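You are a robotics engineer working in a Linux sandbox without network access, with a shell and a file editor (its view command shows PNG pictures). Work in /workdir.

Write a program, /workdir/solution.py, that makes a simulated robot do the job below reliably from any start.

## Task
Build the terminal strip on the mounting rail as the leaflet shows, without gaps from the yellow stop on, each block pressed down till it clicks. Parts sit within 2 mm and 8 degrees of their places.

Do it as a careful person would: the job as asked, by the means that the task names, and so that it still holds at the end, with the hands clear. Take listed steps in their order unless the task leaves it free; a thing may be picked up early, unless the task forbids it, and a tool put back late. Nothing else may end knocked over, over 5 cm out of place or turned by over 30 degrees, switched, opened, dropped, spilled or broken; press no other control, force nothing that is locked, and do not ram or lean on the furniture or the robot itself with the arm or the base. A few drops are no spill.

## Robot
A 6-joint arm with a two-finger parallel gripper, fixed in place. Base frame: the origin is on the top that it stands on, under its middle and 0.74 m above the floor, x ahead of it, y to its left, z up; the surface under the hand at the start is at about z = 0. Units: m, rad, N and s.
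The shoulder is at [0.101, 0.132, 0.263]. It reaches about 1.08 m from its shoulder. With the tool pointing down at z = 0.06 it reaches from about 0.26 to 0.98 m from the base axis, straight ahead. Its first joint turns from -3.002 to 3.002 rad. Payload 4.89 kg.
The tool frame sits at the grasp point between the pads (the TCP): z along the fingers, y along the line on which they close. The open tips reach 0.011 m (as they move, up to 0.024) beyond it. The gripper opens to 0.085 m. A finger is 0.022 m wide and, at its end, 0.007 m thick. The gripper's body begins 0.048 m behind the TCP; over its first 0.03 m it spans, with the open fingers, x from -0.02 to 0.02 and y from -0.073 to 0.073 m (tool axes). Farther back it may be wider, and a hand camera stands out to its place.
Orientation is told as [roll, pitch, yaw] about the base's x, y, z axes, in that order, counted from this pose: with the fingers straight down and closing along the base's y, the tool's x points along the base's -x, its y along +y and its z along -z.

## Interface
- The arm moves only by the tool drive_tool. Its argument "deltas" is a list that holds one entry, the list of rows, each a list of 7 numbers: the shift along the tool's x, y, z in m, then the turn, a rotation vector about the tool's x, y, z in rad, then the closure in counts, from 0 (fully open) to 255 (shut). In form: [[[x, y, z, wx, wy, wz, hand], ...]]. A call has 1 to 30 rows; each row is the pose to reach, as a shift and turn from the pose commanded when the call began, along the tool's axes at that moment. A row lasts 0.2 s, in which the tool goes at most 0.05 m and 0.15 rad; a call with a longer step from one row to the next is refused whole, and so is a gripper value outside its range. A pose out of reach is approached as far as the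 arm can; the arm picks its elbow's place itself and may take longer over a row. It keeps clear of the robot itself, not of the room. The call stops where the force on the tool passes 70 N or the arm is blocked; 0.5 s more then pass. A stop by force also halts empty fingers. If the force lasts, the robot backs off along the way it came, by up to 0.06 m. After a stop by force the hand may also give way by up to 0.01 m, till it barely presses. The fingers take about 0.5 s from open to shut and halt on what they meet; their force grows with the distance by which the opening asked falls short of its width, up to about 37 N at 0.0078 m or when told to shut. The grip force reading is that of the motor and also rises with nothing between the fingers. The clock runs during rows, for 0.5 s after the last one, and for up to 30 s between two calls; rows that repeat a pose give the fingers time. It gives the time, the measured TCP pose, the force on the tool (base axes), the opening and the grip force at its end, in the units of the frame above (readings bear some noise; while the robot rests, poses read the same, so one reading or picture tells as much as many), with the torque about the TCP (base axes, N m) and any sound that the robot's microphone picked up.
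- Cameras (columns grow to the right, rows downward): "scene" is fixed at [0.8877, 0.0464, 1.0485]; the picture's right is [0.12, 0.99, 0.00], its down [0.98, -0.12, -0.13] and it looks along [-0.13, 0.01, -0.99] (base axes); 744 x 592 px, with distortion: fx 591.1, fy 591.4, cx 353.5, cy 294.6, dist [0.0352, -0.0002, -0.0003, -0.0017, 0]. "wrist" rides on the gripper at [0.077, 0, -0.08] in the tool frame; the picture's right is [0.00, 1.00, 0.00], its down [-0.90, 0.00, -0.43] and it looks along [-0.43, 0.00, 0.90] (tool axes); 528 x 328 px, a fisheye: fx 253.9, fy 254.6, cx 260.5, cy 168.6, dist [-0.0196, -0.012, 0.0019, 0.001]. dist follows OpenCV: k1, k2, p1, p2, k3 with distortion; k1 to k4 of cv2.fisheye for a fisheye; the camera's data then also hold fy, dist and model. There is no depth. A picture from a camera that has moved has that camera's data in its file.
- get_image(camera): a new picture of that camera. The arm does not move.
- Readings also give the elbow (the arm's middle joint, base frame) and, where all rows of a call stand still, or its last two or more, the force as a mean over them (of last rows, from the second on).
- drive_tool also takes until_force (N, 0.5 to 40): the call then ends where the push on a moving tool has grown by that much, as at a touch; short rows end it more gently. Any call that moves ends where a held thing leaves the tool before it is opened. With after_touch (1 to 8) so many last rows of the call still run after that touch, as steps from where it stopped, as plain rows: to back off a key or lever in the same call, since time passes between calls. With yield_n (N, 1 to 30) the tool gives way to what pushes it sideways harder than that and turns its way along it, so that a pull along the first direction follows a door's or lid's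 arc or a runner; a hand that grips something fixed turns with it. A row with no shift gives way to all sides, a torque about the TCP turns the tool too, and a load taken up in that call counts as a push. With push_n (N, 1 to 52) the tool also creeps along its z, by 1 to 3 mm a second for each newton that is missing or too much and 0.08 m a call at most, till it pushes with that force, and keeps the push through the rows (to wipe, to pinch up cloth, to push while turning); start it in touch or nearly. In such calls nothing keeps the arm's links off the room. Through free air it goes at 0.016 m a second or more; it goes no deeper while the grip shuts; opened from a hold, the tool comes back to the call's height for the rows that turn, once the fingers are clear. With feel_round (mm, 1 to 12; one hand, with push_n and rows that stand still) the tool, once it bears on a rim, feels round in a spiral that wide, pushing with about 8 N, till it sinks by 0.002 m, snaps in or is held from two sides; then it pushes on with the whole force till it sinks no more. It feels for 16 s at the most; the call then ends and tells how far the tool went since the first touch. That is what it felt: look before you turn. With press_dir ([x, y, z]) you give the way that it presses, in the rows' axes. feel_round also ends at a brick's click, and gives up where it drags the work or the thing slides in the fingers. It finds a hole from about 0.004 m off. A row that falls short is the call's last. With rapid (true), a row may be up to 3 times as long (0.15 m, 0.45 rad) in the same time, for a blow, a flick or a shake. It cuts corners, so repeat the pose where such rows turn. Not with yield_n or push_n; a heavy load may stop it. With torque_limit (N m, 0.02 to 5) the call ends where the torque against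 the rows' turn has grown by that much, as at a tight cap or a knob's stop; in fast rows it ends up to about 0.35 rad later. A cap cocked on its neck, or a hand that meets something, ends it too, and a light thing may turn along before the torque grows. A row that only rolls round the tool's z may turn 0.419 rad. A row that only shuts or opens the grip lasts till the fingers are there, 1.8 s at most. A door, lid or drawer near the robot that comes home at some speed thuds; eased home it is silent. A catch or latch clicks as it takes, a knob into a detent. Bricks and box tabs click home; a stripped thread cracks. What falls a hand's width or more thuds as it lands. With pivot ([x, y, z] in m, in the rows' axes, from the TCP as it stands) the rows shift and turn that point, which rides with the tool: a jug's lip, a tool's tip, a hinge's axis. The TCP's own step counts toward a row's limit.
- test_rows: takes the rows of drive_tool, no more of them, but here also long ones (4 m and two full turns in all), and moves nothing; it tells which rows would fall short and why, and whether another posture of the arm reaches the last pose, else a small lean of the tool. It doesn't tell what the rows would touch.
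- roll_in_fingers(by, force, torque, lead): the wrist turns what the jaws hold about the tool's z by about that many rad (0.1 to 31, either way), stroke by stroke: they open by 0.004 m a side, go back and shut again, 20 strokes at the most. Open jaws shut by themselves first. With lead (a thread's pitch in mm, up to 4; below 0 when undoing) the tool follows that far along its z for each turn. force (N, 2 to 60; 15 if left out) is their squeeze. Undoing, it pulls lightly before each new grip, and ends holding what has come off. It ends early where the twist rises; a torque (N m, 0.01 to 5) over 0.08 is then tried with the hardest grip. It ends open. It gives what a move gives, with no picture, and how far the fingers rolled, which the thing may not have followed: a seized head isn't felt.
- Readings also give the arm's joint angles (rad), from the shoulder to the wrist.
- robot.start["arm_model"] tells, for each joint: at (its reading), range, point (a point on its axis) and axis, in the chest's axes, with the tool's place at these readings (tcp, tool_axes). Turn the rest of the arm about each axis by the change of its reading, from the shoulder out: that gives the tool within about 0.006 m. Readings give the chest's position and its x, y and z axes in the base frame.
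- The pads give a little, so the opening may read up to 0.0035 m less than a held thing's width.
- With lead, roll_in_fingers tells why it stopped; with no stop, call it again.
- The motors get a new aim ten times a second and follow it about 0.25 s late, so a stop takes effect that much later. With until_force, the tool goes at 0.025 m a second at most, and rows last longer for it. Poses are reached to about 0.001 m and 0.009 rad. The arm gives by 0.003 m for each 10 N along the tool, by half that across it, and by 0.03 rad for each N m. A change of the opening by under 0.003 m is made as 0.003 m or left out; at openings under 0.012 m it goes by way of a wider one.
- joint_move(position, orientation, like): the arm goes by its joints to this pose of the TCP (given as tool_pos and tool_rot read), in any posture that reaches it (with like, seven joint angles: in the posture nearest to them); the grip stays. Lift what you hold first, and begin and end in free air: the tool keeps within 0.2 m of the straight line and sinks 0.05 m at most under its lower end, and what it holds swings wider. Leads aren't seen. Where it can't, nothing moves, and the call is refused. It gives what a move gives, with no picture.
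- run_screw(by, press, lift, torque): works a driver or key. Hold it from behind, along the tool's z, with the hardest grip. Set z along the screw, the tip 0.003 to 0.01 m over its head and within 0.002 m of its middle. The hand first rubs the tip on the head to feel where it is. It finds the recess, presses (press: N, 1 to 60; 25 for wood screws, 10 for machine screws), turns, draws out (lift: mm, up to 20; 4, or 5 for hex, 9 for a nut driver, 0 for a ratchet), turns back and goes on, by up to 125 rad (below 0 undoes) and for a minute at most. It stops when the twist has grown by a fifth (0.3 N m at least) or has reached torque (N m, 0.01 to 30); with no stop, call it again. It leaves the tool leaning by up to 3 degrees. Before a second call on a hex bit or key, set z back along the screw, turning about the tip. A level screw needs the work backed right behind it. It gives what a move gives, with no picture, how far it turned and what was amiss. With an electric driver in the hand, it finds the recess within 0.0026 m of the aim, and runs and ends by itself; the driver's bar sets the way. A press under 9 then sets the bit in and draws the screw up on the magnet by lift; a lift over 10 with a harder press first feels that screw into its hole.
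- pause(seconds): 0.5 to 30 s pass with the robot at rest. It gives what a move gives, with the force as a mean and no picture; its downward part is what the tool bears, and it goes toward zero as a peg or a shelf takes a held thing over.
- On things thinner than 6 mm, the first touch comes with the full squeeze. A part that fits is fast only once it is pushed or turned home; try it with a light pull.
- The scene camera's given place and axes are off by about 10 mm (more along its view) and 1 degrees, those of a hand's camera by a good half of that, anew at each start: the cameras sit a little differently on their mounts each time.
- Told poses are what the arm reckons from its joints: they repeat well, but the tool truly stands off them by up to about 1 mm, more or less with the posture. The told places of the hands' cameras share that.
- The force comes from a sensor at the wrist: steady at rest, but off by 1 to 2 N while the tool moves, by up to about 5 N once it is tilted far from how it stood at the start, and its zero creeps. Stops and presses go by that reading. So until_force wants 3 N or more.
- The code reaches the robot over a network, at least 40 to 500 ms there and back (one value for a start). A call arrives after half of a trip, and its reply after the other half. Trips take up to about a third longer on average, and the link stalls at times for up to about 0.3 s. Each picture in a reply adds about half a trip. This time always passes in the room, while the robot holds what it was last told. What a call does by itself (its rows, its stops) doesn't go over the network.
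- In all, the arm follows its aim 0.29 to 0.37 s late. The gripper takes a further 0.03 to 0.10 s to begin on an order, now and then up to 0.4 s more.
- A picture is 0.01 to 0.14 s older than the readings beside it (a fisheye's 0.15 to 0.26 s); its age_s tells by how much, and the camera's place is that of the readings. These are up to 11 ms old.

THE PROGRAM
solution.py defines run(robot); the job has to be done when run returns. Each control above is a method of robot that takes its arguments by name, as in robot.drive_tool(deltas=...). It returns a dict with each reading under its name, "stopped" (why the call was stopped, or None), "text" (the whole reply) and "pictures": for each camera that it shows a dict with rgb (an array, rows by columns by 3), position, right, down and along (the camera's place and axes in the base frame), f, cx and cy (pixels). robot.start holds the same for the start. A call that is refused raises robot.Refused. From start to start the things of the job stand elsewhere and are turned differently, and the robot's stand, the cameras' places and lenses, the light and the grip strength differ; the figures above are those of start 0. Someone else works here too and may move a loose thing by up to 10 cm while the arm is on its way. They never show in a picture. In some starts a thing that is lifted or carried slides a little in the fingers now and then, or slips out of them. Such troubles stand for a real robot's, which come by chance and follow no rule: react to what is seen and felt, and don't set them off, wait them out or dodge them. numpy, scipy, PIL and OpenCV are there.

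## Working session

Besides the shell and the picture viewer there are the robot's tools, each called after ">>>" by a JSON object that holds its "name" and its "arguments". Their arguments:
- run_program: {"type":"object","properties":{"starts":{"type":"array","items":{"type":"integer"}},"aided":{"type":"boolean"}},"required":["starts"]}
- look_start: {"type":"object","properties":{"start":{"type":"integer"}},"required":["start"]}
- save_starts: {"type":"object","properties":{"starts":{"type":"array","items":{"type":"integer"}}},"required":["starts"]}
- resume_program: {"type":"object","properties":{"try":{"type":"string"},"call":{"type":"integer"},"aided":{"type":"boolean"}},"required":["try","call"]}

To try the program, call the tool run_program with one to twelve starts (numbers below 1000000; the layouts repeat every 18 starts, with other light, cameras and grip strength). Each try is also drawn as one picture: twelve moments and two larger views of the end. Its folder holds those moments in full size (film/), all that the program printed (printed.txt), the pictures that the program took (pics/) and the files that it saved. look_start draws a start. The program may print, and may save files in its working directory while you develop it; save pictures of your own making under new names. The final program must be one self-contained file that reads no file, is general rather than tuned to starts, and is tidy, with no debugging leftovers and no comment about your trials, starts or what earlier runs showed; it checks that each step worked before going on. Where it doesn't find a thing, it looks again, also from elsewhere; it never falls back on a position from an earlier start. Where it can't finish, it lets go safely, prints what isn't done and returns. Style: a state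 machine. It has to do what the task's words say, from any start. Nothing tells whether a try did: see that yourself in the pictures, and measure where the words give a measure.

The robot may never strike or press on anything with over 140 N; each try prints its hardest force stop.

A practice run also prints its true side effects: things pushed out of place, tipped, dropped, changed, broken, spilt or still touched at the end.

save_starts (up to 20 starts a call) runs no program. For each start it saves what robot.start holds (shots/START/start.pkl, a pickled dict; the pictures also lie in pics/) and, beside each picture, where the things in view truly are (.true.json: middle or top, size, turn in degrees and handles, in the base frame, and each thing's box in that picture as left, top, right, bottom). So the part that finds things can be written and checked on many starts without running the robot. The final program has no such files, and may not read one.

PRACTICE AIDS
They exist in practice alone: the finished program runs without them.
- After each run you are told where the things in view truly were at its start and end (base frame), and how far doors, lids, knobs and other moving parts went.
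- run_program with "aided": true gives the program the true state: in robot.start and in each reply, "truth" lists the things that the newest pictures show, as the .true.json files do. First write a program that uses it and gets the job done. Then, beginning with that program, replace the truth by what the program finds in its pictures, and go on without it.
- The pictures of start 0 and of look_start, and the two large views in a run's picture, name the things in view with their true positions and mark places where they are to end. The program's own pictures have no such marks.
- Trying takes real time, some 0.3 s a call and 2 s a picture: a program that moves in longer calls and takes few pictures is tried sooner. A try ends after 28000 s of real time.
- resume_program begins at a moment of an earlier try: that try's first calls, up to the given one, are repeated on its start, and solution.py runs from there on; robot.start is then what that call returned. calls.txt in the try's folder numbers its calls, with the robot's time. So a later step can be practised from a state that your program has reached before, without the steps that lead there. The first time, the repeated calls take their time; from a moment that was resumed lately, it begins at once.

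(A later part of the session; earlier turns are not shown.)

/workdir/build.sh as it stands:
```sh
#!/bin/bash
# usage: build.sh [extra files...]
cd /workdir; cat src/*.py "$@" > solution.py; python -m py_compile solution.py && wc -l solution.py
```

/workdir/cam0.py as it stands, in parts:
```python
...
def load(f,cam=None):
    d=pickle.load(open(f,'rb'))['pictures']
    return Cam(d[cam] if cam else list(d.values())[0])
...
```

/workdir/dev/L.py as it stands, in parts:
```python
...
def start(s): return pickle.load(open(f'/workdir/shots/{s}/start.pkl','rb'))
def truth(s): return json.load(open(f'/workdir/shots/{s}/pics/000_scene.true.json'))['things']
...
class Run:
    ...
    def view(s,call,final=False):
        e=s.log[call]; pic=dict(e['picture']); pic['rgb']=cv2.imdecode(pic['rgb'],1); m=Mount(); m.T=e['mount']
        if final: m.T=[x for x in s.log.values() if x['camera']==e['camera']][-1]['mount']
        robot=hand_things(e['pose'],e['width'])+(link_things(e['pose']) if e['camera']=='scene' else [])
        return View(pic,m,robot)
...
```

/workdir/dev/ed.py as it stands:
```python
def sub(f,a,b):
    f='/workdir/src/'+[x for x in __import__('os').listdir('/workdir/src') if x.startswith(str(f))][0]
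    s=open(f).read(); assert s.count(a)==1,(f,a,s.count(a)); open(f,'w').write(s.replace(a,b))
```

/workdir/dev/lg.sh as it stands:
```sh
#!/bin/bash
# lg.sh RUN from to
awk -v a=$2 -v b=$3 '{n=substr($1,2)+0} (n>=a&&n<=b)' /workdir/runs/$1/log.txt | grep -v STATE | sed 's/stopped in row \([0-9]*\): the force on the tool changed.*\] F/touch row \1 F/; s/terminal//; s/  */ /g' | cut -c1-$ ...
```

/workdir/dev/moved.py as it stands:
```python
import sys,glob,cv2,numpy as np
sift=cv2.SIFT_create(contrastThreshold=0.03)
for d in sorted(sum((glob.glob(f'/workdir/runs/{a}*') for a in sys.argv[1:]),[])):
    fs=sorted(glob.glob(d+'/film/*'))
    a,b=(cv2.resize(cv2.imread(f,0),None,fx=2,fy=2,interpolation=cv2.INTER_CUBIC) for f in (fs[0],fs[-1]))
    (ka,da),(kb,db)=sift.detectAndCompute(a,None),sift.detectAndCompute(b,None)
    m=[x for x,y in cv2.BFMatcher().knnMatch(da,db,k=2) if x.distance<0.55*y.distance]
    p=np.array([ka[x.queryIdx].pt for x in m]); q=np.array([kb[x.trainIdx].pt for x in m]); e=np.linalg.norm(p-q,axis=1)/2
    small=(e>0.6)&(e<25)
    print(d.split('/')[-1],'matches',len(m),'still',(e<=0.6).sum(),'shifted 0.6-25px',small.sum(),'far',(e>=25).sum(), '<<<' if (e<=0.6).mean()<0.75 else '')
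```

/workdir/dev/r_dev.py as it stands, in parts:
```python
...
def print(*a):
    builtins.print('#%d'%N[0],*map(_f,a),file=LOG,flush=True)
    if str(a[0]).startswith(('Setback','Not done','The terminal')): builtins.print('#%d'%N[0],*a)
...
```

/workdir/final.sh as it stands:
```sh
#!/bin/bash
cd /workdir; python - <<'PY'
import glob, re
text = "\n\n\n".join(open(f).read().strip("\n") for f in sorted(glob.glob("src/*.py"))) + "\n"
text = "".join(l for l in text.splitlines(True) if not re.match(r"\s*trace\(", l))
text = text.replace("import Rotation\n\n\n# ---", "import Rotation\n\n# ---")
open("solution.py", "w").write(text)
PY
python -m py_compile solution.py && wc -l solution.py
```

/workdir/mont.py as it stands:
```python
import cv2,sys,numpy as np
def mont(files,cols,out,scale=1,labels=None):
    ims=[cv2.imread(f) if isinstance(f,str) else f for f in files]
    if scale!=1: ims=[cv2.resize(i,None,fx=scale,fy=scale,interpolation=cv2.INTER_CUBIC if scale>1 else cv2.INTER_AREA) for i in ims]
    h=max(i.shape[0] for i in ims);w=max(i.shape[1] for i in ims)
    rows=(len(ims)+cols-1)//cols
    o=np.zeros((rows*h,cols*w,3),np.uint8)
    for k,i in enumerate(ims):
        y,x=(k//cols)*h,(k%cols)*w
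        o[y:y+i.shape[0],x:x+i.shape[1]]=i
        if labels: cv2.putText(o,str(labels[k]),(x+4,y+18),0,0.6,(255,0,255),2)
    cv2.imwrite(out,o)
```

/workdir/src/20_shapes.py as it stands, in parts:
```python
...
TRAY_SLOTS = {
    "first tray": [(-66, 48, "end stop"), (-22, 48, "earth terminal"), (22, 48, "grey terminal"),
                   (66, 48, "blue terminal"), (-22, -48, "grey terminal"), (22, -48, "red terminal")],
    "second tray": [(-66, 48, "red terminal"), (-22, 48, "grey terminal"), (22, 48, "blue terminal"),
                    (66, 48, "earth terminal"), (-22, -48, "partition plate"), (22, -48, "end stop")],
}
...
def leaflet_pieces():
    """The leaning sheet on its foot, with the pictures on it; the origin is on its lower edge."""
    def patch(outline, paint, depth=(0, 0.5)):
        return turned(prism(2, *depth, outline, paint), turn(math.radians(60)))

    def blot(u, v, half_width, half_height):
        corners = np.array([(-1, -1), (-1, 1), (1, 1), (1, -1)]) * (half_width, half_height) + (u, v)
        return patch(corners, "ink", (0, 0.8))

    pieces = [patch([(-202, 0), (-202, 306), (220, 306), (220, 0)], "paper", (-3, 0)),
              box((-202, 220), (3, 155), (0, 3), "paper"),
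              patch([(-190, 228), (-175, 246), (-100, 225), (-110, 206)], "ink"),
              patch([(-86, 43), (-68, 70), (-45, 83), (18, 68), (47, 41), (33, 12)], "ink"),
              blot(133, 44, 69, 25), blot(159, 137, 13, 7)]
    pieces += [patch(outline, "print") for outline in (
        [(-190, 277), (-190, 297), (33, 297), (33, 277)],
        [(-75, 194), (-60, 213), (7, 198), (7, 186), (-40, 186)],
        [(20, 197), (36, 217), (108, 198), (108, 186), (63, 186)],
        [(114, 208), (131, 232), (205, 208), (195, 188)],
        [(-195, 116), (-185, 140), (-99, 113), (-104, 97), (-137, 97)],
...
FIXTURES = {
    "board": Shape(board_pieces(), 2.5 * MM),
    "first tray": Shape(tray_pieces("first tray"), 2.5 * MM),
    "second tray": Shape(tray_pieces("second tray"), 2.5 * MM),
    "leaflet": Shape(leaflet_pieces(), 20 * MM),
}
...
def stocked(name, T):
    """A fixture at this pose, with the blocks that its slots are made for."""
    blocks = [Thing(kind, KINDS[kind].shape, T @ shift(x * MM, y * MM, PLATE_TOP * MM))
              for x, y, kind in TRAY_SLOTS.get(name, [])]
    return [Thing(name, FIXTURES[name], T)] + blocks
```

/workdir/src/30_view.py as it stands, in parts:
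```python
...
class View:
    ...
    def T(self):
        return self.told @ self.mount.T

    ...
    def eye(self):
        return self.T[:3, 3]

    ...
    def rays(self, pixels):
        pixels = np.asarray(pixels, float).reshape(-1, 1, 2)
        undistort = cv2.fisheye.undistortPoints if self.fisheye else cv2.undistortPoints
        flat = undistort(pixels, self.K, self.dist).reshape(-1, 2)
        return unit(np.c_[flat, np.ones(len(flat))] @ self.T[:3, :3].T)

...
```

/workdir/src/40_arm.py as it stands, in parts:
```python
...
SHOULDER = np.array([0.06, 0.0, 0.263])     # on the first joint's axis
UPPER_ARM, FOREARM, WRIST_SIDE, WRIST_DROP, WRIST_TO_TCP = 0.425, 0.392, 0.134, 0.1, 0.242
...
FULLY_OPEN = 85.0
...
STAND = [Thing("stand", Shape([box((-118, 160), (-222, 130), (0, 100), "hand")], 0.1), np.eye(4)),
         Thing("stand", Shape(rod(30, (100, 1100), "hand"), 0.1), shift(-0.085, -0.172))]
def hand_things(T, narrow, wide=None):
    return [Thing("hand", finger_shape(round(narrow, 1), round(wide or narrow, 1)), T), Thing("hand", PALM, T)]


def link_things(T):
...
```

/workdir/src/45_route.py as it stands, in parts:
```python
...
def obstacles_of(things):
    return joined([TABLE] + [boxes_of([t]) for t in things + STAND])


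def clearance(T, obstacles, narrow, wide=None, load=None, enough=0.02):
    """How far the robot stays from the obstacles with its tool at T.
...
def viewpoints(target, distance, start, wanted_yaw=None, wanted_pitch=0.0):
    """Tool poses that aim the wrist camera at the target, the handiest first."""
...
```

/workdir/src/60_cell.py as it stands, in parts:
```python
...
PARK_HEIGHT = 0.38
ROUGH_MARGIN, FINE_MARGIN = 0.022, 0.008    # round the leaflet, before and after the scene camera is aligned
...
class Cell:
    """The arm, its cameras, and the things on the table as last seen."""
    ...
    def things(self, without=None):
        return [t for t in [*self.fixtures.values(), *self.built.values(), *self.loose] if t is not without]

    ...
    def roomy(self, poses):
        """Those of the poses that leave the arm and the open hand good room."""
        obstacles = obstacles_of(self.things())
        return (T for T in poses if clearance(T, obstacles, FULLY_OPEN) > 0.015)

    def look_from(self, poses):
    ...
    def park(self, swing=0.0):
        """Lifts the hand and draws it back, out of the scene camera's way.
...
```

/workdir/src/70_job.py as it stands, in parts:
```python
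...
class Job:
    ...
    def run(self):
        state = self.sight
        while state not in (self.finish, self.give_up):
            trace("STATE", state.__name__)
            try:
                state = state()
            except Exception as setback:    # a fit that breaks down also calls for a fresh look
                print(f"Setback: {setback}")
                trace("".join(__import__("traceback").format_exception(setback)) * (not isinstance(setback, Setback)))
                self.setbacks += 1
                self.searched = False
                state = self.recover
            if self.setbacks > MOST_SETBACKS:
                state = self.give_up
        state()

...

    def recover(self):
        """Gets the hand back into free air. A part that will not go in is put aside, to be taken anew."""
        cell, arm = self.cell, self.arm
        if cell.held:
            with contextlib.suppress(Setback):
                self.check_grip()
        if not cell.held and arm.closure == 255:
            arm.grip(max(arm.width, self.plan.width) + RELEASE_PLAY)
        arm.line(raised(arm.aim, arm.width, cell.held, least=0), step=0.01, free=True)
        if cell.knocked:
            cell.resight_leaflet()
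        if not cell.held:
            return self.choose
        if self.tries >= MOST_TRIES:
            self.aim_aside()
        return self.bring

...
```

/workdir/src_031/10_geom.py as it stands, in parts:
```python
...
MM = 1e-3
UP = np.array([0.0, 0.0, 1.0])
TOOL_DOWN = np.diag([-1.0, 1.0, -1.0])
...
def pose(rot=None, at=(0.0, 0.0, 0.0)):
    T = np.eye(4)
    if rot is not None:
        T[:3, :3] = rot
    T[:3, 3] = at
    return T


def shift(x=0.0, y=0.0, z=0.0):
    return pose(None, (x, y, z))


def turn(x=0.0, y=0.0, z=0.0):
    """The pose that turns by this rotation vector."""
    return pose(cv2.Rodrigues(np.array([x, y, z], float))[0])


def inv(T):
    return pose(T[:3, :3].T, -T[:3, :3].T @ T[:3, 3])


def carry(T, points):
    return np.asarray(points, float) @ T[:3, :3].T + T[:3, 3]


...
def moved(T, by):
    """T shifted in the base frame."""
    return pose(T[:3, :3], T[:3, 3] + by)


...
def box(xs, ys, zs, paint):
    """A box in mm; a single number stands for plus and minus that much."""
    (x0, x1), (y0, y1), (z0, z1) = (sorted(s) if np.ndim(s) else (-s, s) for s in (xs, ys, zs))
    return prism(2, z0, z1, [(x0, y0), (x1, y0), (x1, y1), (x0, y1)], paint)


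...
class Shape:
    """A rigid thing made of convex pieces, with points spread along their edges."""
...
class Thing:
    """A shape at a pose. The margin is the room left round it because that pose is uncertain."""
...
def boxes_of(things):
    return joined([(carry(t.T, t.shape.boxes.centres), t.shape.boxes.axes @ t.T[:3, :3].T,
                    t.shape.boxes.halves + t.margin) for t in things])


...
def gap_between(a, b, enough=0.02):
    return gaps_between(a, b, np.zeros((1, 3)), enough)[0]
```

View /workdir/v/r2.png

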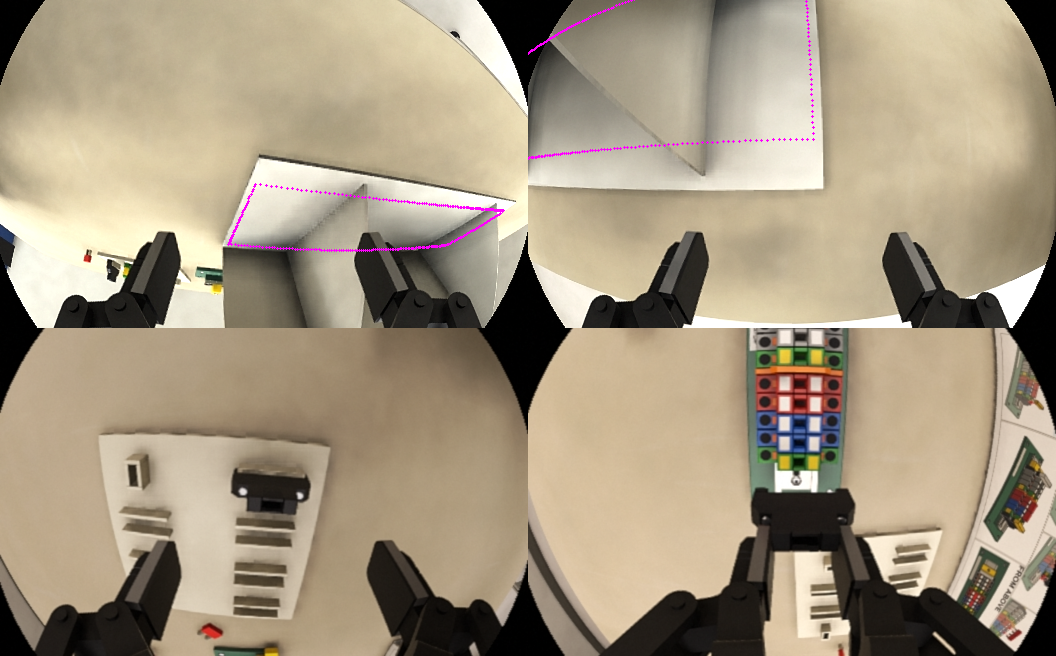

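```bash
cd /workdir && cat > dev/t_route3.py <<'EOF'
exec(open('/workdir/dev/L.py').read())
R=Run('040_start313')
def onplane(c,px,z=0.003):
    e=R.log[c]; v=R.view(c); T=[T for k,T in e['things'] if k=='leaflet'][0]
    r=v.rays(np.array(px,float)); P=v.eye+r*((z-v.eye[2])/r[:,2])[:,None]
    return carry(inv(T),P)/MM
print(onplane(43,[(260,157),(515,201),(224,245),(364,186),(497,204)]))
print(onplane(45,[(823-528,187),(704-528,174),(530-528,185),(712-528,30)]))
calls=[int(l.split()[0]) for l in open('runs/039_start318/calls.txt') if 'get_image' in l]
pics=sorted(glob.glob('runs/039_start318/pics/*.png')); print(len(calls),len(pics),pics[:4])
pics=pics[len(pics)-len(calls):]
m=dict(zip(calls,pics)); a=[cv2.resize(cv2.imread(m[c]),(528,328)) for c in (302,309,311,313)]
cv2.imwrite('v/r3.png',np.vstack([np.hstack(a[:2]),np.hstack(a[2:])]))
EOF
grep -n "def " src/30_view.py src/35_fit.py; python dev/t_route3.py
```

```text
src/30_view.py:7:    def __init__(self):
src/30_view.py:14:    def __init__(self, picture, mount, robot=()):
src/30_view.py:30:    def table_colour(self, raw):
src/30_view.py:45:    def T(self):
src/30_view.py:49:    def eye(self):
src/30_view.py:52:    def project(self, points):
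src/30_view.py:69:    def rays(self, pixels):
src/30_view.py:75:    def at_height(self, pixels, z):
src/30_view.py:79:    def index(self, pixels):
src/30_view.py:84:    def shows(self, pixels):
src/30_view.py:88:    def own_rays(self):
src/30_view.py:93:    def rendered(self, things, window=np.s_[:, :]):
src/30_view.py:99:    def pixel_size(self, point):
src/30_view.py:103:def tint(rgb):
src/30_view.py:116:def mismatch(tints, colour, lights=LEVEL_LIGHTS + UPRIGHT_LIGHTS):
src/30_view.py:126:def likeness(rgb, paint):
src/30_view.py:131:def peaks(field, radius, count, least):
src/30_view.py:150:def contrast_space(rgb):
src/30_view.py:156:def probe_of(name, blur):
src/30_view.py:174:def correlate(view, picture, valid, probe, places):
src/30_view.py:189:def leaders(scores, features, count):
src/30_view.py:199:def anchored_places(view, valid, name):
src/30_view.py:215:def places_round(T, leeway=(0.05, 0.05, 0.15), count=1500):
src/30_view.py:221:def search_fixture(view, name, others=(), places=None):
src/35_fit.py:7:def expected_edges(view, thing, others, margin=1.5):
src/35_fit.py:33:def find_edges(view, thing, others, reach):
src/35_fit.py:54:def misses(marks):
src/35_fit.py:59:def vouched(marks, thing):
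src/35_fit.py:64:def edge_support(all_marks, tolerance=1.0):
src/35_fit.py:73:    def __init__(self, members, shifts, turns, axes=None):
src/35_fit.py:79:    def slopes(self, marks, points, gradients):
src/35_fit.py:89:    def move(self, twist):
src/35_fit.py:100:def adjust(all_marks, freedoms, reach, finest=0.4):
src/35_fit.py:124:def fit(views, freedom, others, reaches):
[[-207.06  190.81    3.  ]
 [ 198.5   190.06    3.  ]
 [-207.52    5.16    3.  ]
 [-122.39  175.63    3.  ]
 [ 138.32  175.52    3.  ]]
[[-207.81  188.64    3.  ]
 [-124.42  177.83    3.  ]
 [ 116.85  187.32    3.  ]
 [-126.81   65.41    3.  ]]
69 71 ['runs/039_start318/pics/000_scene.png', 'runs/039_start318/pics/000_wrist.png', 'runs/039_start318/pics/001_scene.png', 'runs/039_start318/pics/004_scene.png']
```

View /workdir/v/r3.png

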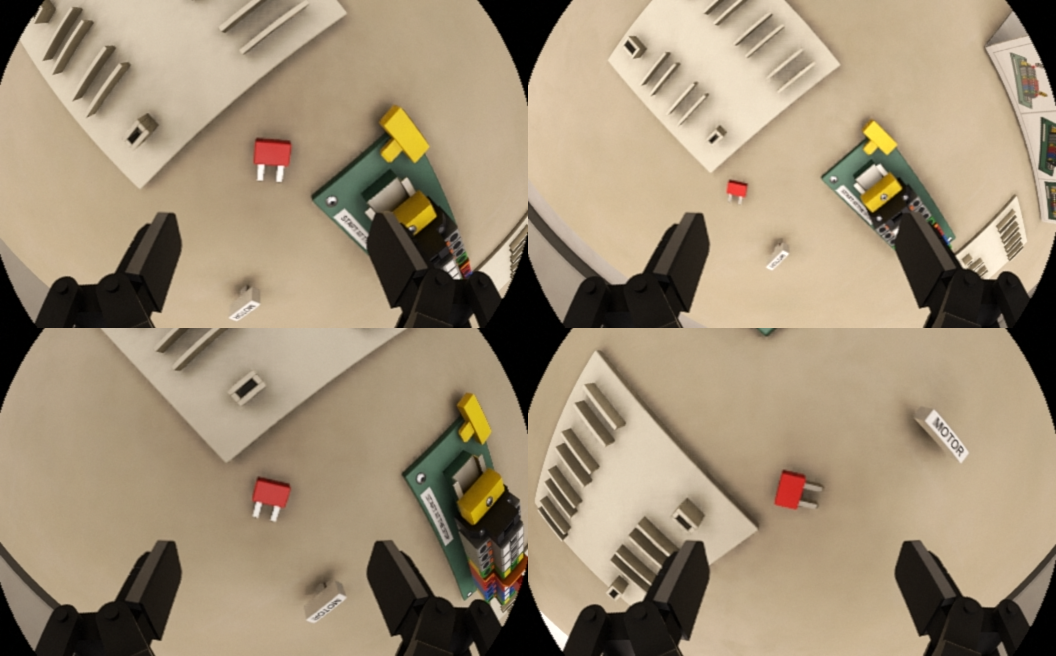

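```bash
cd /workdir && cp -r src src_038 && cat > dev/t_route4.py <<'EOF'
exec(open('/workdir/dev/L.py').read())
R=Run('040_start313')
def onx(c,px,x):
    e=R.log[c]; v=R.view(c); T=inv([T for k,T in e['things'] if k=='leaflet'][0])
    r=v.rays(np.array(px,float))@T[:3,:3].T; eye=carry(T,v.eye)
    return (eye+r*((x*MM-eye[0])/r[:,0])[:,None])/MM
print(onx(45,[(704-528,174),(630-528,113),(552-528,40)],-125))
print(onx(43,[(364,186),(368,230),(224,247),(224,320)],-125)[:2],onx(43,[(224,247),(224,320)],-207.5))
EOF
python dev/t_route4.py; cat dev/t_fix.py; cat dev/ed.py; sed -n 150,239p src/30_view.py
```

```text
[[-125.    177.78    4.7 ]
 [-125.    151.86   95.92]
 [-125.    139.79  140.76]]
[[-125.    178.72    5.1 ]
 [-125.    173.49   37.82]] [[-207.5     6.67    6.04]
 [-207.5    44.94   96.17]]
exec(open('dev/L.py').read())
ims,data=pickle.load(open('dev/leaf.pkl','rb'))
ref={int(d.split('start')[1])%18:f for d,_,f in data}
ss=sorted(int(x) for x in os.listdir('shots'))[int(sys.argv[1])::2]
for s in ss:
    d=start(s); line=f'{s:3d}'; t0=time.time()
    cell=Cell(type('R',(),dict(start=d))); a=cell.arm
    v=View(d['pictures']['scene'],Mount(),hand_things(a.pose,85)+link_things(a.pose))
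    sc={}
    def trace(_,n,x): sc[n]=x
    cell.sight_fixtures(v); bad=False
    for n in ('first tray','second tray','board','leaflet'):
        line+=f' | {n[:6]} {sc.get(n,0):.2f}'
        if n in cell.fixtures:
            e,an=apart(cell.fixtures[n].T,ref[s%18][n]); line+=' %4.0f %3.0f'%(e*1e3,np.degrees(an)); bad|=e>0.045 or an>0.1
        else: line+='  missing'
    print(line,'%.1fs'%(time.time()-t0),'WRONG'*bool(bad),flush=True)
def sub(f,a,b):
    f='/workdir/src/'+[x for x in __import__('os').listdir('/workdir/src') if x.startswith(str(f))][0]
    s=open(f).read(); assert s.count(a)==1,(f,a,s.count(a)); open(f,'w').write(s.replace(a,b))
def contrast_space(rgb):
    have = tint(rgb)
    return have * np.array([4, 4, 1], np.float32)


@functools.lru_cache(maxsize=None)
def probe_of(name, blur):
    """Points on and round a fixture as seen from above, with their colours blurred by so many mm."""
    things = stocked(name, np.eye(4))
    shape = things[0].shape
    rim = 0 if name == "leaflet" else 0.014
    xs, ys = (np.arange(shape.low[a] - rim, shape.high[a] + rim, 2 * MM) for a in (0, 1))
    grid = np.stack(np.meshgrid(xs, ys, [0.0]), -1).reshape(-1, 3)
    eye = shape.middle + 30 * UP
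    rays = unit(grid - eye)
    hits = cast(things, eye, rays)
    blurred = cv2.GaussianBlur(hits.colour.reshape(len(ys), len(xs), 3), (0, 0), blur / 2).reshape(-1, 3)
    keep = []
    for colour in np.unique(hits.colour, axis=0):
        rows = np.flatnonzero((hits.colour == colour).all(1) & ((hits.thing >= 0) | (rim > 0)))
        keep += list(np.random.default_rng(0).permutation(rows)[:int(1.3 * len(rows) ** 0.55)])
    return (eye + rays * hits.far[:, None])[keep], contrast_space(blurred[keep])


def correlate(view, picture, valid, probe, places):
    """How well the probe's colours match the picture with the fixture at each (x, y, yaw)."""
    points, colours = probe
    c, s = np.cos(places[:, 2:]), np.sin(places[:, 2:])
    world = np.stack([places[:, :1] + c * points[:, 0] - s * points[:, 1],
                      places[:, 1:2] + s * points[:, 0] + c * points[:, 1],
                      np.broadcast_to(points[:, 2], (len(places), len(points)))], -1)
    index = view.index(view.project(world))
    seen = valid[index][..., None].astype(np.float32)
    count = seen.sum(1, keepdims=True) + 1e-3
    have, want = (seen * (v - (v * seen).sum(1, keepdims=True) / count) for v in (picture[index], colours))
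    norm = np.sqrt(((have ** 2).sum((1, 2)) + 0.01 * len(points)) * (want ** 2).sum((1, 2))) + 1e-6
    return (have * want).sum((1, 2)) / norm * (count[:, 0, 0] / len(points)) ** 0.35


def leaders(scores, features, count):
    """The best-scoring rows, leaving out any that lies within 1 of a better one in its features."""
    order = np.argsort(-scores)
    chosen = []
    while len(order) and len(chosen) < count:
        chosen.append(order[0])
        order = order[np.linalg.norm(features[order] - features[order[0]], axis=1) > 1]
    return chosen


def anchored_places(view, valid, name):
    """Places (x, y, yaw) that put one of the fixture's anchors on a patch of its colour."""
    pixel = view.eye[2] / view.K[0, 0]
    yaws = np.radians(np.arange(0, 360, 7.5))
    places = [np.zeros((1, 3))]
    for point, paint, radius in ANCHORS[name]:
        x, y, z = np.array(point) * MM
        field = cv2.GaussianBlur((likeness(view.rgb, paint) * valid).astype(np.float32), (0, 0),
                                 0.7 * radius * MM / pixel)
        for spot in peaks(field, 2 * radius * MM / pixel, 14, 0.03):
            at = view.at_height(spot, z)[0]
            places.append(np.c_[at[0] - x * np.cos(yaws) + y * np.sin(yaws),
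                                at[1] - x * np.sin(yaws) - y * np.cos(yaws), yaws])
    return np.vstack(places)


def places_round(T, leeway=(0.05, 0.05, 0.15), count=1500):
    """Places (x, y, yaw) scattered round a rough pose, along its own axes."""
    steps = np.random.default_rng(0).uniform(-1, 1, (count, 3)) * leeway
    return np.c_[carry(T, steps * (1, 1, 0))[:, :2], heading(T) + steps[:, 2]]


def search_fixture(view, name, others=(), places=None):
    """The best pose of a fixture in one picture, and its score (1 is perfect).

    What the other things cover is left out. The search starts from these places, or else from its anchors.
    """
    valid = view.valid & (view.rendered(list(others)).thing < 0)
    if places is None:
        places = anchored_places(view, valid, name)
    random = np.random.default_rng(0)
    pixel = view.eye[2] / view.K[0, 0]
    for blur, keep, spread in ((7, 30, 10), (5, 16, 6), (4, 10, 4), (3, 6, 3), (2, 3, 2), (1.5, 2, 1), (1.5, 1, 0)):
        picture = contrast_space(cv2.GaussianBlur(view.rgb, (0, 0), max(0.6, blur * MM / pixel)))
        scores = correlate(view, picture, valid, probe_of(name, blur), places)
        features = np.c_[6 * places[:, :2] / FIXTURES[name].radius, 5 * np.cos(places[:, 2]), 5 * np.sin(places[:, 2])]
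        best = places[leaders(scores, features, keep)]
        jitter = random.normal(size=(60, len(best), 3)) * spread * np.array([MM, MM, 0.007])
        places = np.vstack([best, (best + jitter).reshape(-1, 3)])
    x, y, yaw = best[0]
    return shift(x, y) @ turn(0, 0, yaw), float(scores.max())
```

```bash
cd /workdir && (python dev/t_fix.py 0 > v/fix_old0.txt & python dev/t_fix.py 1 > v/fix_old1.txt; wait) && python - <<'EOF'
exec(open('dev/ed.py').read())
sub(20,'''    """The leaning sheet on its foot, with the pictures on it; the origin is on its lower edge."""''','''    """The leaning sheet on its foot and struts, with the pictures on it; the origin is on its lower edge."""''')
sub(20,'''              box((-202, 220), (3, 155), (0, 3), "paper"),
''','''              box((-207, 222), (3, 190), (0, 3), "paper"),
              box((-126, 140), (65, 178), (3, 100), "paper"), box((-126, 140), (110, 151), (100, 180), "paper"),
''')
EOF
(python dev/t_fix.py 0 > v/fix_new0.txt & python dev/t_fix.py 1 > v/fix_new1.txt; wait); python - <<'EOF'
import re,numpy as np
for tag in ('old','new'):
    L=[l for k in (0,1) for l in open(f'/workdir/v/fix_{tag}{k}.txt')]
    s=[l.split('|')[4].split() for l in L]
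    sc=np.array([float(x[1]) for x in s]); er=np.array([float(x[2]) for x in s if x[2]!='missing'])
    print(tag,len(L),'wrong',sum('WRONG' in l for l in L),'missing',sum(x[2]=='missing' for x in s),'score pct',np.percentile(sc,[2,10,25,50,90]).round(2),'err',np.percentile(er,[50,90,100]))
EOF
```

```text
old 96 wrong 1 missing 1 score pct [0.61 0.66 0.7  0.74 0.78] err [18. 28. 37.]
new 96 wrong 1 missing 1 score pct [0.59 0.64 0.69 0.72 0.77] err [17. 29. 40.]
```

```bash
cd /workdir && grep -h "WRONG\|missing" v/fix_old?.txt | cut -c1-150 | head -30; python - <<'EOF'
exec(open('dev/ed.py').read())
sub(30,'''    """Points on and round a fixture as seen from above, with their colours blurred by so many mm."""''',
'''    """Points on and round a fixture as seen from above, with their colours blurred by so many mm.

    Of the leaflet only the leaning sheet counts, since that hides what is behind it.
    """''')
sub(30,"((hits.thing >= 0) | (rim > 0)))","((hits.normal[:, 2] < 0.9) | (rim > 0)))")
sub(60,'''        """Those of the poses that leave the arm and the open hand good room."""
        obstacles = obstacles_of(self.things())
        return (T for T in poses if clearance(T, obstacles, FULLY_OPEN) > 0.015)
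''','''        """Those of the poses that leave the arm and the open hand good room, also to rise from there."""
        obstacles = obstacles_of(self.things())
        return (T for T in poses
                if all(clearance(moved(T, rise * UP), obstacles, FULLY_OPEN) > 0.015 for rise in (0, 0.07, 0.14)))
''')
sub(70,'''                state = self.recover
''','''                state = self.withdraw if isinstance(setback, Unreachable) and not self.cell.held else self.recover
''')
sub(70,'''    def recover(self):
''','''    def withdraw(self):
        """With no clear way on from here, the empty hand starts anew from its parking place."""
        with contextlib.suppress(Unreachable):
            self.cell.park()
        return self.choose

    def recover(self):
''')
EOF
(python dev/t_fix.py 0 > v/fix_new0.txt & python dev/t_fix.py 1 > v/fix_new1.txt; wait); python - <<'EOF'
import re,numpy as np
for tag in ('old','new'):
    L=[l for k in (0,1) for l in open(f'/workdir/v/fix_{tag}{k}.txt')]
    s=[l.split('|')[4].split() for l in L]
    sc=np.array([float(x[1]) for x in s]); er=np.array([float(x[2]) for x in s if x[2]!='missing'])
    print(tag,len(L),'wrong',sum('WRONG' in l for l in L),'missing',sum(x[2]=='missing' for x in s),'score pct',np.percentile(sc,[2,10,25,50,90]).round(2),'err',np.percentile(er,[50,90,100]))
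EOF
grep -h "WRONG" v/fix_new?.txt
```

```text
 26 | first  0.82   18   0 | second 0.30  missing | board 0.82   19   0 | leafle 0.74   16   0 6.1s 
224 | first  0.80   12   0 | second 0.46  missing | board 0.80   13   0 | leafle 0.76   20   1 4.9s 
250 | first  0.71   49   2 | second 0.68   36   2 | board 0.81   42   1 | leafle 0.76   37   2 5.3s WRONG
254 | first  0.79   13   1 | second 0.48  missing | board 0.81   17   1 | leafle 0.79   18   1 6.0s 
258 | first  0.49  missing | second 0.75   26   0 | board 0.43  missing | leafle 0.00  missing 3.6s 
 13 | first  0.75   30   1 | second 0.30  missing | board 0.72   28   0 | leafle 0.65   31   1 6.1s 
217 | first  0.81    9   0 | second 0.48  missing | board 0.70   12   1 | leafle 0.75   11   1 5.7s 
old 96 wrong 1 missing 1 score pct [0.61 0.66 0.7  0.74 0.78] err [18. 28. 37.]
new 96 wrong 1 missing 1 score pct [0.59 0.64 0.69 0.74 0.78] err [17.  29.6 37. ]
250 | first  0.71   49   2 | second 0.68   36   2 | board 0.81   42   1 | leafle 0.76   37   2 6.1s WRONG
```

```bash
cd /workdir && cat > dev/t_roomy.py <<'EOF'
exec(open('dev/L.py').read())
ims,data=pickle.load(open('dev/leaf.pkl','rb'))
ref={int(d.split('start')[1])%18:f for d,_,f in data}
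for s in range(int(sys.argv[1]),18,2):
    d=start(s); cell=Cell(type('R',(),dict(start=d)))
    for n,T in ref[s].items(): cell.fixtures[n]=Thing(n,FIXTURES[n],T,ROUGH_MARGIN*(n=='leaflet'))
    cell.loose=[b for n in TRAY_SLOTS for b in stocked(n,ref[s][n])[1:]]
    obs=obstacles_of(cell.things()); out=[]
    for t in truth(s):
        V=viewpoints(np.array(t['centre']),0.17,cell.arm.aim)[:12]
        out.append((sum(clearance(T,obs,FULLY_OPEN)>0.015 for T in V),len(list(cell.roomy(V)))))
    P=[]
    for facing in np.linspace(-1.3,1.0,8):
        plane=shift(*SHOULDER[:2])@turn(z=facing)@shift(y=WRIST_SIDE)
        V=[plane @ pose(TOOL_DOWN, (reach, 0, PARK_HEIGHT + rise)) for reach in (0.28, 0.33, 0.38, 0.44, 0.52) for rise in (0, 0.06)]
        P.append('%d/%d'%(sum(clearance(T,obs,FULLY_OPEN)>0.015 for T in V),len(list(cell.roomy(V)))))
    print(s,[o for o in out if o[0]!=o[1] or o[1]<4],P,flush=True)
EOF
python dev/t_roomy.py 0 & python dev/t_roomy.py 1; wait
```

```text
0 [(np.int64(10), 9)] ['10/10', '10/10', '10/10', '10/10', '10/10', '10/10', '6/6', '6/6']
1 [] ['10/10', '10/10', '10/10', '10/10', '10/10', '10/10', '6/6', '6/6']
2 [] ['10/10', '10/10', '10/10', '10/10', '10/10', '10/10', '6/6', '6/6']
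3 [] ['10/10', '10/10', '10/10', '10/10', '10/10', '10/10', '6/6', '6/6']
4 [] ['10/10', '10/10', '10/10', '10/10', '10/10', '10/10', '6/6', '6/6']
5 [] ['10/10', '10/10', '10/10', '10/10', '10/10', '10/10', '6/6', '6/6']
6 [] ['10/10', '10/10', '10/10', '10/10', '10/10', '10/10', '6/6', '6/6']
7 [] ['10/10', '10/10', '10/10', '10/10', '10/10', '10/10', '6/6', '6/6']
8 [] ['10/10', '10/10', '10/10', '10/10', '10/10', '10/10', '6/6', '6/6']
9 [] ['10/10', '10/10', '10/10', '10/10', '10/10', '10/10', '6/6', '6/6']
10 [(np.int64(0), 0), (np.int64(0), 0), (np.int64(0), 0), (np.int64(0), 0), (np.int64(0), 0)] ['0/0', '10/10', '10/10', '10/10', '10/10', '10/10', '6/6', '6/6']
11 [(np.int64(12), 0)] ['10/10', '10/10', '10/10', '10/10', '10/10', '10/10', '6/6', '6/6']
12 [(np.int64(6), 2)] ['10/10', '10/10', '10/10', '10/10', '10/10', '10/10', '6/6', '6/6']
13 [] ['10/10', '10/10', '10/10', '10/10', '10/10', '10/10', '6/6', '6/6']
14 [] ['10/10', '10/10', '10/10', '10/10', '10/10', '10/10', '6/6', '6/6']
15 [] ['10/10', '10/10', '10/10', '10/10', '10/10', '10/10', '6/6', '6/6']
16 [(np.int64(12), 10)] ['10/10', '10/10', '10/10', '10/10', '10/10', '10/10', '6/6', '6/6']
17 [] ['10/10', '10/10', '10/10', '10/10', '10/10', '10/10', '6/6', '6/6']
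```

```bash
cd /workdir && cat > dev/t_roomy2.py <<'EOF'
exec(open('dev/L.py').read())
ims,data=pickle.load(open('dev/leaf.pkl','rb'))
ref={int(d.split('start')[1])%18:f for d,_,f in data}
new=FIXTURES['leaflet']; P=new.pieces
old=Shape([P[0],box((-202,220),(3,155),(0,3),'paper')],20*MM)
def who(T,cell):
    best=[]
    for i,a in enumerate(hand_things(T,FULLY_OPEN)+link_things(T)):
        for b in cell.things()+STAND: best.append((round(gap_between(boxes_of([a]),boxes_of([b]))/MM),i,b.kind))
    return min(best)
for s in (10,11,12):
    d=start(s); cell=Cell(type('R',(),dict(start=d)))
    for tag,shape,m in (('old rough',old,ROUGH_MARGIN),('new rough',new,ROUGH_MARGIN),('old fine',old,FINE_MARGIN),('new fine',new,FINE_MARGIN)):
        for n,T in ref[s].items(): cell.fixtures[n]=Thing(n,shape if n=='leaflet' else FIXTURES[n],T,m*(n=='leaflet'))
        cell.loose=[b for n in TRAY_SLOTS for b in stocked(n,ref[s][n])[1:]]
        obs=obstacles_of(cell.things()); out=[]
        for t in truth(s):
            V=viewpoints(np.array(t['centre']),0.17,cell.arm.aim)[:48]
            a,b=int(sum(clearance(T,obs,FULLY_OPEN)>0.015 for T in V)),len(list(cell.roomy(V)))
            if b<30: out.append((t['name'][:5],np.round(t['centre'][:2],2).tolist(),a,b,who(V[0],cell),who(moved(V[0],0.14*UP),cell)))
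        print(s,tag); [print('   ',o) for o in out]
EOF
python dev/t_roomy2.py
```

```text
10 old rough
    ('jumpe', [0.18, -0.41], 0, 0, (-41, 2, 'leaflet'), (-41, 2, 'leaflet'))
    ('yello', [0.93, -0.31], 23, 23, (19, 0, 'earth terminal'), (20, 0, 'blue terminal'))
    ('end s', [0.3, -0.45], 7, 7, (6, 3, 'leaflet'), (7, 2, 'leaflet'))
    ('grey ', [0.3, -0.55], 0, 0, (-5, 3, 'leaflet'), (1, 3, 'leaflet'))
    ('earth', [0.34, -0.46], 11, 11, (13, 3, 'leaflet'), (18, 2, 'leaflet'))
    ('red t', [0.34, -0.57], 0, 0, (0, 3, 'leaflet'), (8, 3, 'leaflet'))
10 new rough
    ('jumpe', [0.18, -0.41], 0, 0, (-41, 2, 'leaflet'), (-41, 2, 'leaflet'))
    ('yello', [0.93, -0.31], 23, 23, (19, 0, 'earth terminal'), (20, 0, 'blue terminal'))
    ('end s', [0.3, -0.45], 7, 7, (6, 3, 'leaflet'), (7, 2, 'leaflet'))
    ('grey ', [0.3, -0.55], 0, 0, (-5, 3, 'leaflet'), (1, 3, 'leaflet'))
    ('earth', [0.34, -0.46], 11, 11, (13, 3, 'leaflet'), (18, 2, 'leaflet'))
    ('red t', [0.34, -0.57], 0, 0, (0, 3, 'leaflet'), (8, 3, 'leaflet'))
10 old fine
    ('jumpe', [0.18, -0.41], 0, 0, (-22, 2, 'leaflet'), (-22, 2, 'leaflet'))
    ('yello', [0.93, -0.31], 25, 25, (19, 0, 'earth terminal'), (20, 0, 'blue terminal'))
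    ('grey ', [0.3, -0.55], 11, 11, (14, 3, 'leaflet'), (20, 0, 'blue terminal'))
10 new fine
    ('jumpe', [0.18, -0.41], 0, 0, (-22, 2, 'leaflet'), (-22, 2, 'leaflet'))
    ('yello', [0.93, -0.31], 25, 25, (19, 0, 'earth terminal'), (20, 0, 'blue terminal'))
    ('grey ', [0.3, -0.55], 11, 11, (14, 3, 'leaflet'), (20, 0, 'blue terminal'))
11 old rough
    ('white', [0.77, 0.66], 24, 24, (20, 0, 'blue terminal'), (20, 0, 'blue terminal'))
    ('jumpe', [0.26, 0.27], 48, 25, (20, 0, 'blue terminal'), (8, 4, 'stand'))
11 new rough
    ('white', [0.77, 0.66], 24, 24, (20, 0, 'blue terminal'), (20, 0, 'blue terminal'))
    ('jumpe', [0.26, 0.27], 48, 25, (20, 0, 'blue terminal'), (8, 4, 'stand'))
11 old fine
    ('white', [0.77, 0.66], 24, 24, (20, 0, 'blue terminal'), (20, 0, 'blue terminal'))
    ('jumpe', [0.26, 0.27], 48, 25, (20, 0, 'blue terminal'), (8, 4, 'stand'))
11 new fine
    ('white', [0.77, 0.66], 24, 24, (20, 0, 'blue terminal'), (20, 0, 'blue terminal'))
    ('jumpe', [0.26, 0.27], 48, 25, (20, 0, 'blue terminal'), (8, 4, 'stand'))
12 old rough
    ('jumpe', [1.04, -0.23], 10, 10, (20, 0, 'blue terminal'), (20, 0, 'blue terminal'))
12 new rough
    ('jumpe', [1.04, -0.23], 10, 10, (20, 0, 'blue terminal'), (20, 0, 'blue terminal'))
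12 old fine
    ('jumpe', [1.04, -0.23], 10, 10, (20, 0, 'blue terminal'), (20, 0, 'blue terminal'))
12 new fine
    ('jumpe', [1.04, -0.23], 10, 10, (20, 0, 'blue terminal'), (20, 0, 'blue terminal'))
```

```bash
cd /workdir && ./build.sh dev/r_dev.py
```

```text
2232 solution.py
```

>>> {"name": "run_program", "arguments": {"starts": [313,316,317], "aided": true}}

```text
start 313: the program ran to its end; ended at 706 s after 375 calls; force stops 0; side effects: none; picture: runs/041_start313/film.png
truly, at the start (base frame, m): jumper bridge middle [0.197, -0.419, 0.014], turned 38.0 degrees; white group marker middle [0.62, -0.49, 0.015], turned 80.0 degrees; jumper bridge middle [0.826, -0.556, 0.014], turned 7.0 degrees; yellow group marker middle [0.925, -0.322, 0.015], turned -156.0 degrees; end stop middle [0.252, -0.448, 0.03], turned 8.0 degrees; grey terminal middle [0.339, -0.435, 0.033], turned 8.0 degrees; grey terminal middle [0.309, -0.537, 0.033], turned 8.0 degrees; grey terminal middle [0.777, -0.354, 0.033], turned -8.0 degrees; earth terminal middle [0.295, -0.442, 0.033], turned 8.0 degrees; partition plate middle [0.764, -0.449, 0.037], turned -8.0 degrees; red terminal middle [0.353, -0.53, 0.033], turned 8.0 degrees; red terminal middle [0.734, -0.348, 0.033], turned -8.0 degrees; blue terminal middle [0.382, -0.429, 0.033], turned 8.0 degrees; blue terminal middle [0.821, -0.36, 0.033], turned -8.0 degrees; earth terminal middle [0.865, -0.366, 0.033], turned -8.0 degrees; end stop middle [0.808, -0.455, 0.03], turned -8.0 degrees
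truly, at the end (base frame, m): jumper bridge middle [0.562, -0.41, 0.072], turned 0.0 degrees; white group marker middle [0.492, -0.41, 0.067], turned 0.0 degrees; jumper bridge middle [0.586, -0.41, 0.072], turned 0.0 degrees; yellow group marker middle [0.616, -0.41, 0.067], turned -180.0 degrees; end stop middle [0.616, -0.41, 0.044], turned 0.0 degrees; grey terminal middle [0.503, -0.41, 0.046], turned 0.0 degrees; grey terminal middle [0.527, -0.41, 0.046], turned -1.0 degrees; grey terminal middle [0.515, -0.41, 0.046], turned 0.0 degrees; earth terminal middle [0.605, -0.41, 0.046], turned 0.0 degrees; partition plate middle [0.548, -0.41, 0.051], turned 0.0 degrees; red terminal middle [0.568, -0.41, 0.046], turned 0.0 degrees; red terminal middle [0.556, -0.41, 0.046], turned 0.0 degrees; blue terminal middle [0.593, -0.41, 0.046], turned 0.0 degrees; blue terminal middle [0.58, -0.41, 0.046], turned 0.0 degrees; earth terminal middle [0.54, -0.41, 0.046], turned 0.0 degrees; end stop middle [0.492, -0.41, 0.044], turned 0.0 degrees
#330 Setback: the white marker is not between the jaws
#375 The terminal strip is built.

start 316: the program ran to its end; ended at 670 s after 375 calls; force stops 0; side effects: none; picture: runs/041_start316/film.png
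truly, at the start (base frame, m): jumper bridge middle [0.18, -0.407, 0.014], turned 57.0 degrees; white group marker middle [0.567, -0.332, 0.015], turned 124.0 degrees; jumper bridge middle [0.653, -0.329, 0.014], turned -61.0 degrees; yellow group marker middle [0.928, -0.307, 0.015], turned -86.0 degrees; end stop middle [0.297, -0.446, 0.03], turned -24.0 degrees; grey terminal middle [0.378, -0.481, 0.033], turned -24.0 degrees; grey terminal middle [0.299, -0.551, 0.033], turned -24.0 degrees; grey terminal middle [0.774, -0.285, 0.033], turned -6.0 degrees; earth terminal middle [0.338, -0.464, 0.033], turned -24.0 degrees; partition plate middle [0.764, -0.381, 0.037], turned -6.0 degrees; red terminal middle [0.34, -0.569, 0.033], turned -24.0 degrees; red terminal middle [0.73, -0.281, 0.033], turned -6.0 degrees; blue terminal middle [0.418, -0.499, 0.033], turned -24.0 degrees; blue terminal middle [0.817, -0.29, 0.033], turned -6.0 degrees; earth terminal middle [0.861, -0.294, 0.033], turned -6.0 degrees; end stop middle [0.807, -0.385, 0.03], turned -6.0 degrees
truly, at the end (base frame, m): jumper bridge middle [0.587, -0.41, 0.072], turned -178.0 degrees; white group marker middle [0.492, -0.41, 0.067], turned 180.0 degrees; jumper bridge middle [0.562, -0.41, 0.072], turned -180.0 degrees; yellow group marker middle [0.616, -0.41, 0.067], turned -180.0 degrees; end stop middle [0.492, -0.41, 0.044], turned 0.0 degrees; grey terminal middle [0.503, -0.41, 0.046], turned 0.0 degrees; grey terminal middle [0.515, -0.41, 0.046], turned 1.0 degrees; grey terminal middle [0.528, -0.41, 0.046], turned 0.0 degrees; earth terminal middle [0.54, -0.41, 0.046], turned 0.0 degrees; partition plate middle [0.548, -0.41, 0.051], turned 0.0 degrees; red terminal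 middle [0.556, -0.41, 0.046], turned 0.0 degrees; red terminal middle [0.568, -0.41, 0.046], turned 0.0 degrees; blue terminal middle [0.581, -0.41, 0.046], turned 0.0 degrees; blue terminal middle [0.593, -0.41, 0.046], turned 0.0 degrees; earth terminal middle [0.605, -0.41, 0.046], turned 0.0 degrees; end stop middle [0.616, -0.41, 0.044], turned 1.0 degrees
#375 The terminal strip is built.

start 317: the program ran to its end; ended at 673 s after 360 calls; force stops 0; side effects: none; picture: runs/041_start317/film.png
truly, at the start (base frame, m): jumper bridge middle [0.484, 0.419, 0.014], turned 50.0 degrees; white group marker middle [0.771, 0.663, 0.015], turned -65.0 degrees; jumper bridge middle [0.256, 0.274, 0.014], turned 22.0 degrees; yellow group marker middle [0.599, 0.275, 0.015], turned 81.0 degrees; end stop middle [0.688, 0.64, 0.03], turned -127.0 degrees; grey terminal middle [0.636, 0.57, 0.033], turned -127.0 degrees; grey terminal middle [0.585, 0.663, 0.033], turned -127.0 degrees; grey terminal middle [0.497, 0.083, 0.033], turned -157.0 degrees; earth terminal middle [0.662, 0.605, 0.033], turned -127.0 degrees; partition plate middle [0.46, 0.171, 0.037], turned -157.0 degrees; red terminal middle [0.559, 0.627, 0.033], turned -127.0 degrees; red terminal middle [0.537, 0.1, 0.033], turned -157.0 degrees; blue terminal middle [0.609, 0.535, 0.033], turned -127.0 degrees; blue terminal middle [0.456, 0.066, 0.033], turned -157.0 degrees; earth terminal middle [0.416, 0.048, 0.033], turned -157.0 degrees; end stop middle [0.419, 0.154, 0.03], turned -157.0 degrees
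truly, at the end (base frame, m): jumper bridge middle [0.55, 0.352, 0.072], turned 45.0 degrees; white group marker middle [0.6, 0.402, 0.067], turned -135.0 degrees; jumper bridge middle [0.533, 0.335, 0.072], turned 45.0 degrees; yellow group marker middle [0.512, 0.314, 0.067], turned 45.0 degrees; end stop middle [0.6, 0.402, 0.044], turned -135.0 degrees; grey terminal middle [0.592, 0.394, 0.046], turned -135.0 degrees; grey terminal middle [0.583, 0.385, 0.046], turned -135.0 degrees; grey terminal middle [0.574, 0.377, 0.046], turned -135.0 degrees; earth terminal middle [0.566, 0.368, 0.046], turned -135.0 degrees; partition plate middle [0.56, 0.362, 0.051], turned -135.0 degrees; red terminal middle [0.554, 0.356, 0.046], turned -135.0 degrees; red terminal middle [0.546, 0.348, 0.046], turned -135.0 degrees; blue terminal middle [0.537, 0.339, 0.046], turned -135.0 degrees; blue terminal middle [0.528, 0.331, 0.046], turned -135.0 degrees; earth terminal middle [0.52, 0.322, 0.046], turned -135.0 degrees; end stop middle [0.512, 0.314, 0.044], turned -135.0 degrees
#360 The terminal strip is built.
```

```bash
cd /workdir && python dev/moved.py 041; dev/lg.sh 041_start313 26 56 170 | grep -v "push\|reply\|sunk"; echo ...; dev/lg.sh 041_start313 320 350 170
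```

```text
041_start313 matches 901 still 889 shifted 0.6-25px 9 far 3 
041_start316 matches 402 still 397 shifted 0.6-25px 0 far 5 
041_start317 matches 971 still 962 shifted 0.6-25px 6 far 3 
#26 measure second tray 0.72 0.84
#26 measure board 0.56 0.91
#26 measure first tray 0.59 0.84
#26 measure second tray 0.6 0.89
#26 scene [ 0. -0.005 0.006] 0.73
#26 hint yellow 0.548 [ 0.949 -0.299 0.005]
#28 glimpse yellow marker [ 0.925 -0.321 0.014] 0.000419 0.907 0.874 []
#30 examined yellow marker [ 0.925 -0.321 0.014] [0.001 0.001 1. ] 0.000758 0.905 0.817
#30 hint red 0.537 [ 0.197 -0.416 0.007]
#32 glimpse jumper [ 0.197 -0.419 0.014] 0.000185 0.652 0.813 []
#34 examined jumper [ 0.197 -0.419 0.014] [ 0.001 -0.001 1. ] 0.000418 0.756 0.796
#34 hint red 0.529 [ 0.211 -0.405 0.007]
#36 glimpse jumper [ 0.196 -0.428 0.014] 0 -0.472 0.176 []
#36 hint red 0.527 [ 0.849 -0.549 0.004]
#38 glimpse jumper [ 0.826 -0.556 0.014] 0.000295 0.789 0.813 []
#40 examined jumper [ 0.826 -0.556 0.014] [0.001 0.002 1. ] 0.000493 0.798 0.844
#40 hint white 0.431 [ 0.636 -0.477 0.007]
#42 glimpse white marker [ 0.62 -0.49 0.014] 0.000211 0.901 0.656 []
#44 examined white marker [ 0.62 -0.49 0.014] [-0.002 0. 1. ] 0.000383 0.655 0.608
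#46 inspect end stop [ 0.328 -0.454 0.002] 0.00655 0.000704 0.864 0.765
#46 plan end stop 28 [ 0.1 0. 54.65] 0.00174 0.0024 1.44 [ 0.492 -0.41 0.021] 1
#49 gripped 28.1 [-0.06 -0.36 1.16]
#53 INHAND end stop [-0.2 0.1 -0.5] tilt 0 0
#53 held end stop [ 0.001 0. -0.626] 0.889 0.828 0.641
...
#323 TRUTH jumper bridge [0.587, -0.41, 0.072] 0 0
#323 plug 13 [-0.262 -0.238 -0.011] 0.00574 0.000233 0.83 0.864
#325 inspect white marker [ 0.284 0.064 -0.002] 0.00566 0.000221 0.902 0.676
#325 plan white marker 9 [ 0. -0. 46.44] 0.00168 0.0024 1.34 [ 0.492 -0.41 0.052] 1
#328 gripped 9.2 [ 0.34 -0.29 1.43]
#330 reply 617 ['stopped in row 4: the held thing left the tool; the commanded pose is now the measured one'] F [0.5, -0.1, 0.3] w 0
#330 Setback: the white marker is not between the jaws
#330 
#334 plug 14 [ 0.36 2.22 -0. ] 0.00103 0 -0.873 0.438
#334 hint white 0.453 [ 0.618 -0.489 0.012]
#336 glimpse white marker [ 0.62 -0.489 0.014] 0.000212 0.913 0.655 []
#338 examined white marker [ 0.62 -0.489 0.014] [0. 0.001 1. ] 0.00047 0.781 0.63
#338 plan white marker 9 [ 0. -0. 46.44] 0.000735 0.0024 1.33 [ 0.492 -0.41 0.052] 1
#341 gripped 9.2 [-0.02 0.2 0.56]
#345 INHAND white group marker [-0.1 -0.3 0.3] tilt 1 0
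#345 held white marker [0. 0. 1.37] 0.551 0.352 0.455
#347 reply 652 ["touch row 16 F [-0.4, 0.0, 1.5] w 0.0092
#347 sunk [-0.7 0.14 1. ] [-0.082 -0.277 0.315] False
#348 pressed [-0.8 2.04 7.9 ] [ 0.218 -0.277 0.315]
```

```bash
cd /workdir && ./final.sh && python dev/unused.py | grep -v __init__; awk 'length>120{print FNR}' solution.py; grep -n -i "trace\|truth\|open(\|debug\|TODO" solution.py; diff dev/final_038.py solution.py; cp solution.py dev/final_042.py
```

```text
2179 solution.py
397c397
<     """The leaning sheet on its foot, with the pictures on it; the origin is on its lower edge."""
---
>     """The leaning sheet on its foot and struts, with the pictures on it; the origin is on its lower edge."""
406c406,407
<               box((-202, 220), (3, 155), (0, 3), "paper"),
---
>               box((-207, 222), (3, 190), (0, 3), "paper"),
>               box((-126, 140), (65, 178), (3, 100), "paper"), box((-126, 140), (110, 151), (100, 180), "paper"),
624c625,628
<     """Points on and round a fixture as seen from above, with their colours blurred by so many mm."""
---
>     """Points on and round a fixture as seen from above, with their colours blurred by so many mm.
> 
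>     Of the leaflet only the leaning sheet counts, since that hides what is behind it.
>     """
636c640
<         rows = np.flatnonzero((hits.colour == colour).all(1) & ((hits.thing >= 0) | (rim > 0)))
---
>         rows = np.flatnonzero((hits.colour == colour).all(1) & ((hits.normal[:, 2] < 0.9) | (rim > 0)))
1598c1602
<         """Those of the poses that leave the arm and the open hand good room."""
---
>         """Those of the poses that leave the arm and the open hand good room, also to rise from there."""
1600c1604,1605
<         return (T for T in poses if clearance(T, obstacles, FULLY_OPEN) > 0.015)
---
>         return (T for T in poses
>                 if all(clearance(moved(T, rise * UP), obstacles, FULLY_OPEN) > 0.015 for rise in (0, 0.07, 0.14)))
1816c1821
<                 state = self.recover
---
>                 state = self.withdraw if isinstance(setback, Unreachable) and not self.cell.held else self.recover
2119a2125,2130
> 
>     def withdraw(self):
>         """With no clear way on from here, the empty hand starts anew from its parking place."""
>         with contextlib.suppress(Unreachable):
>             self.cell.park()
>         return self.choose
```

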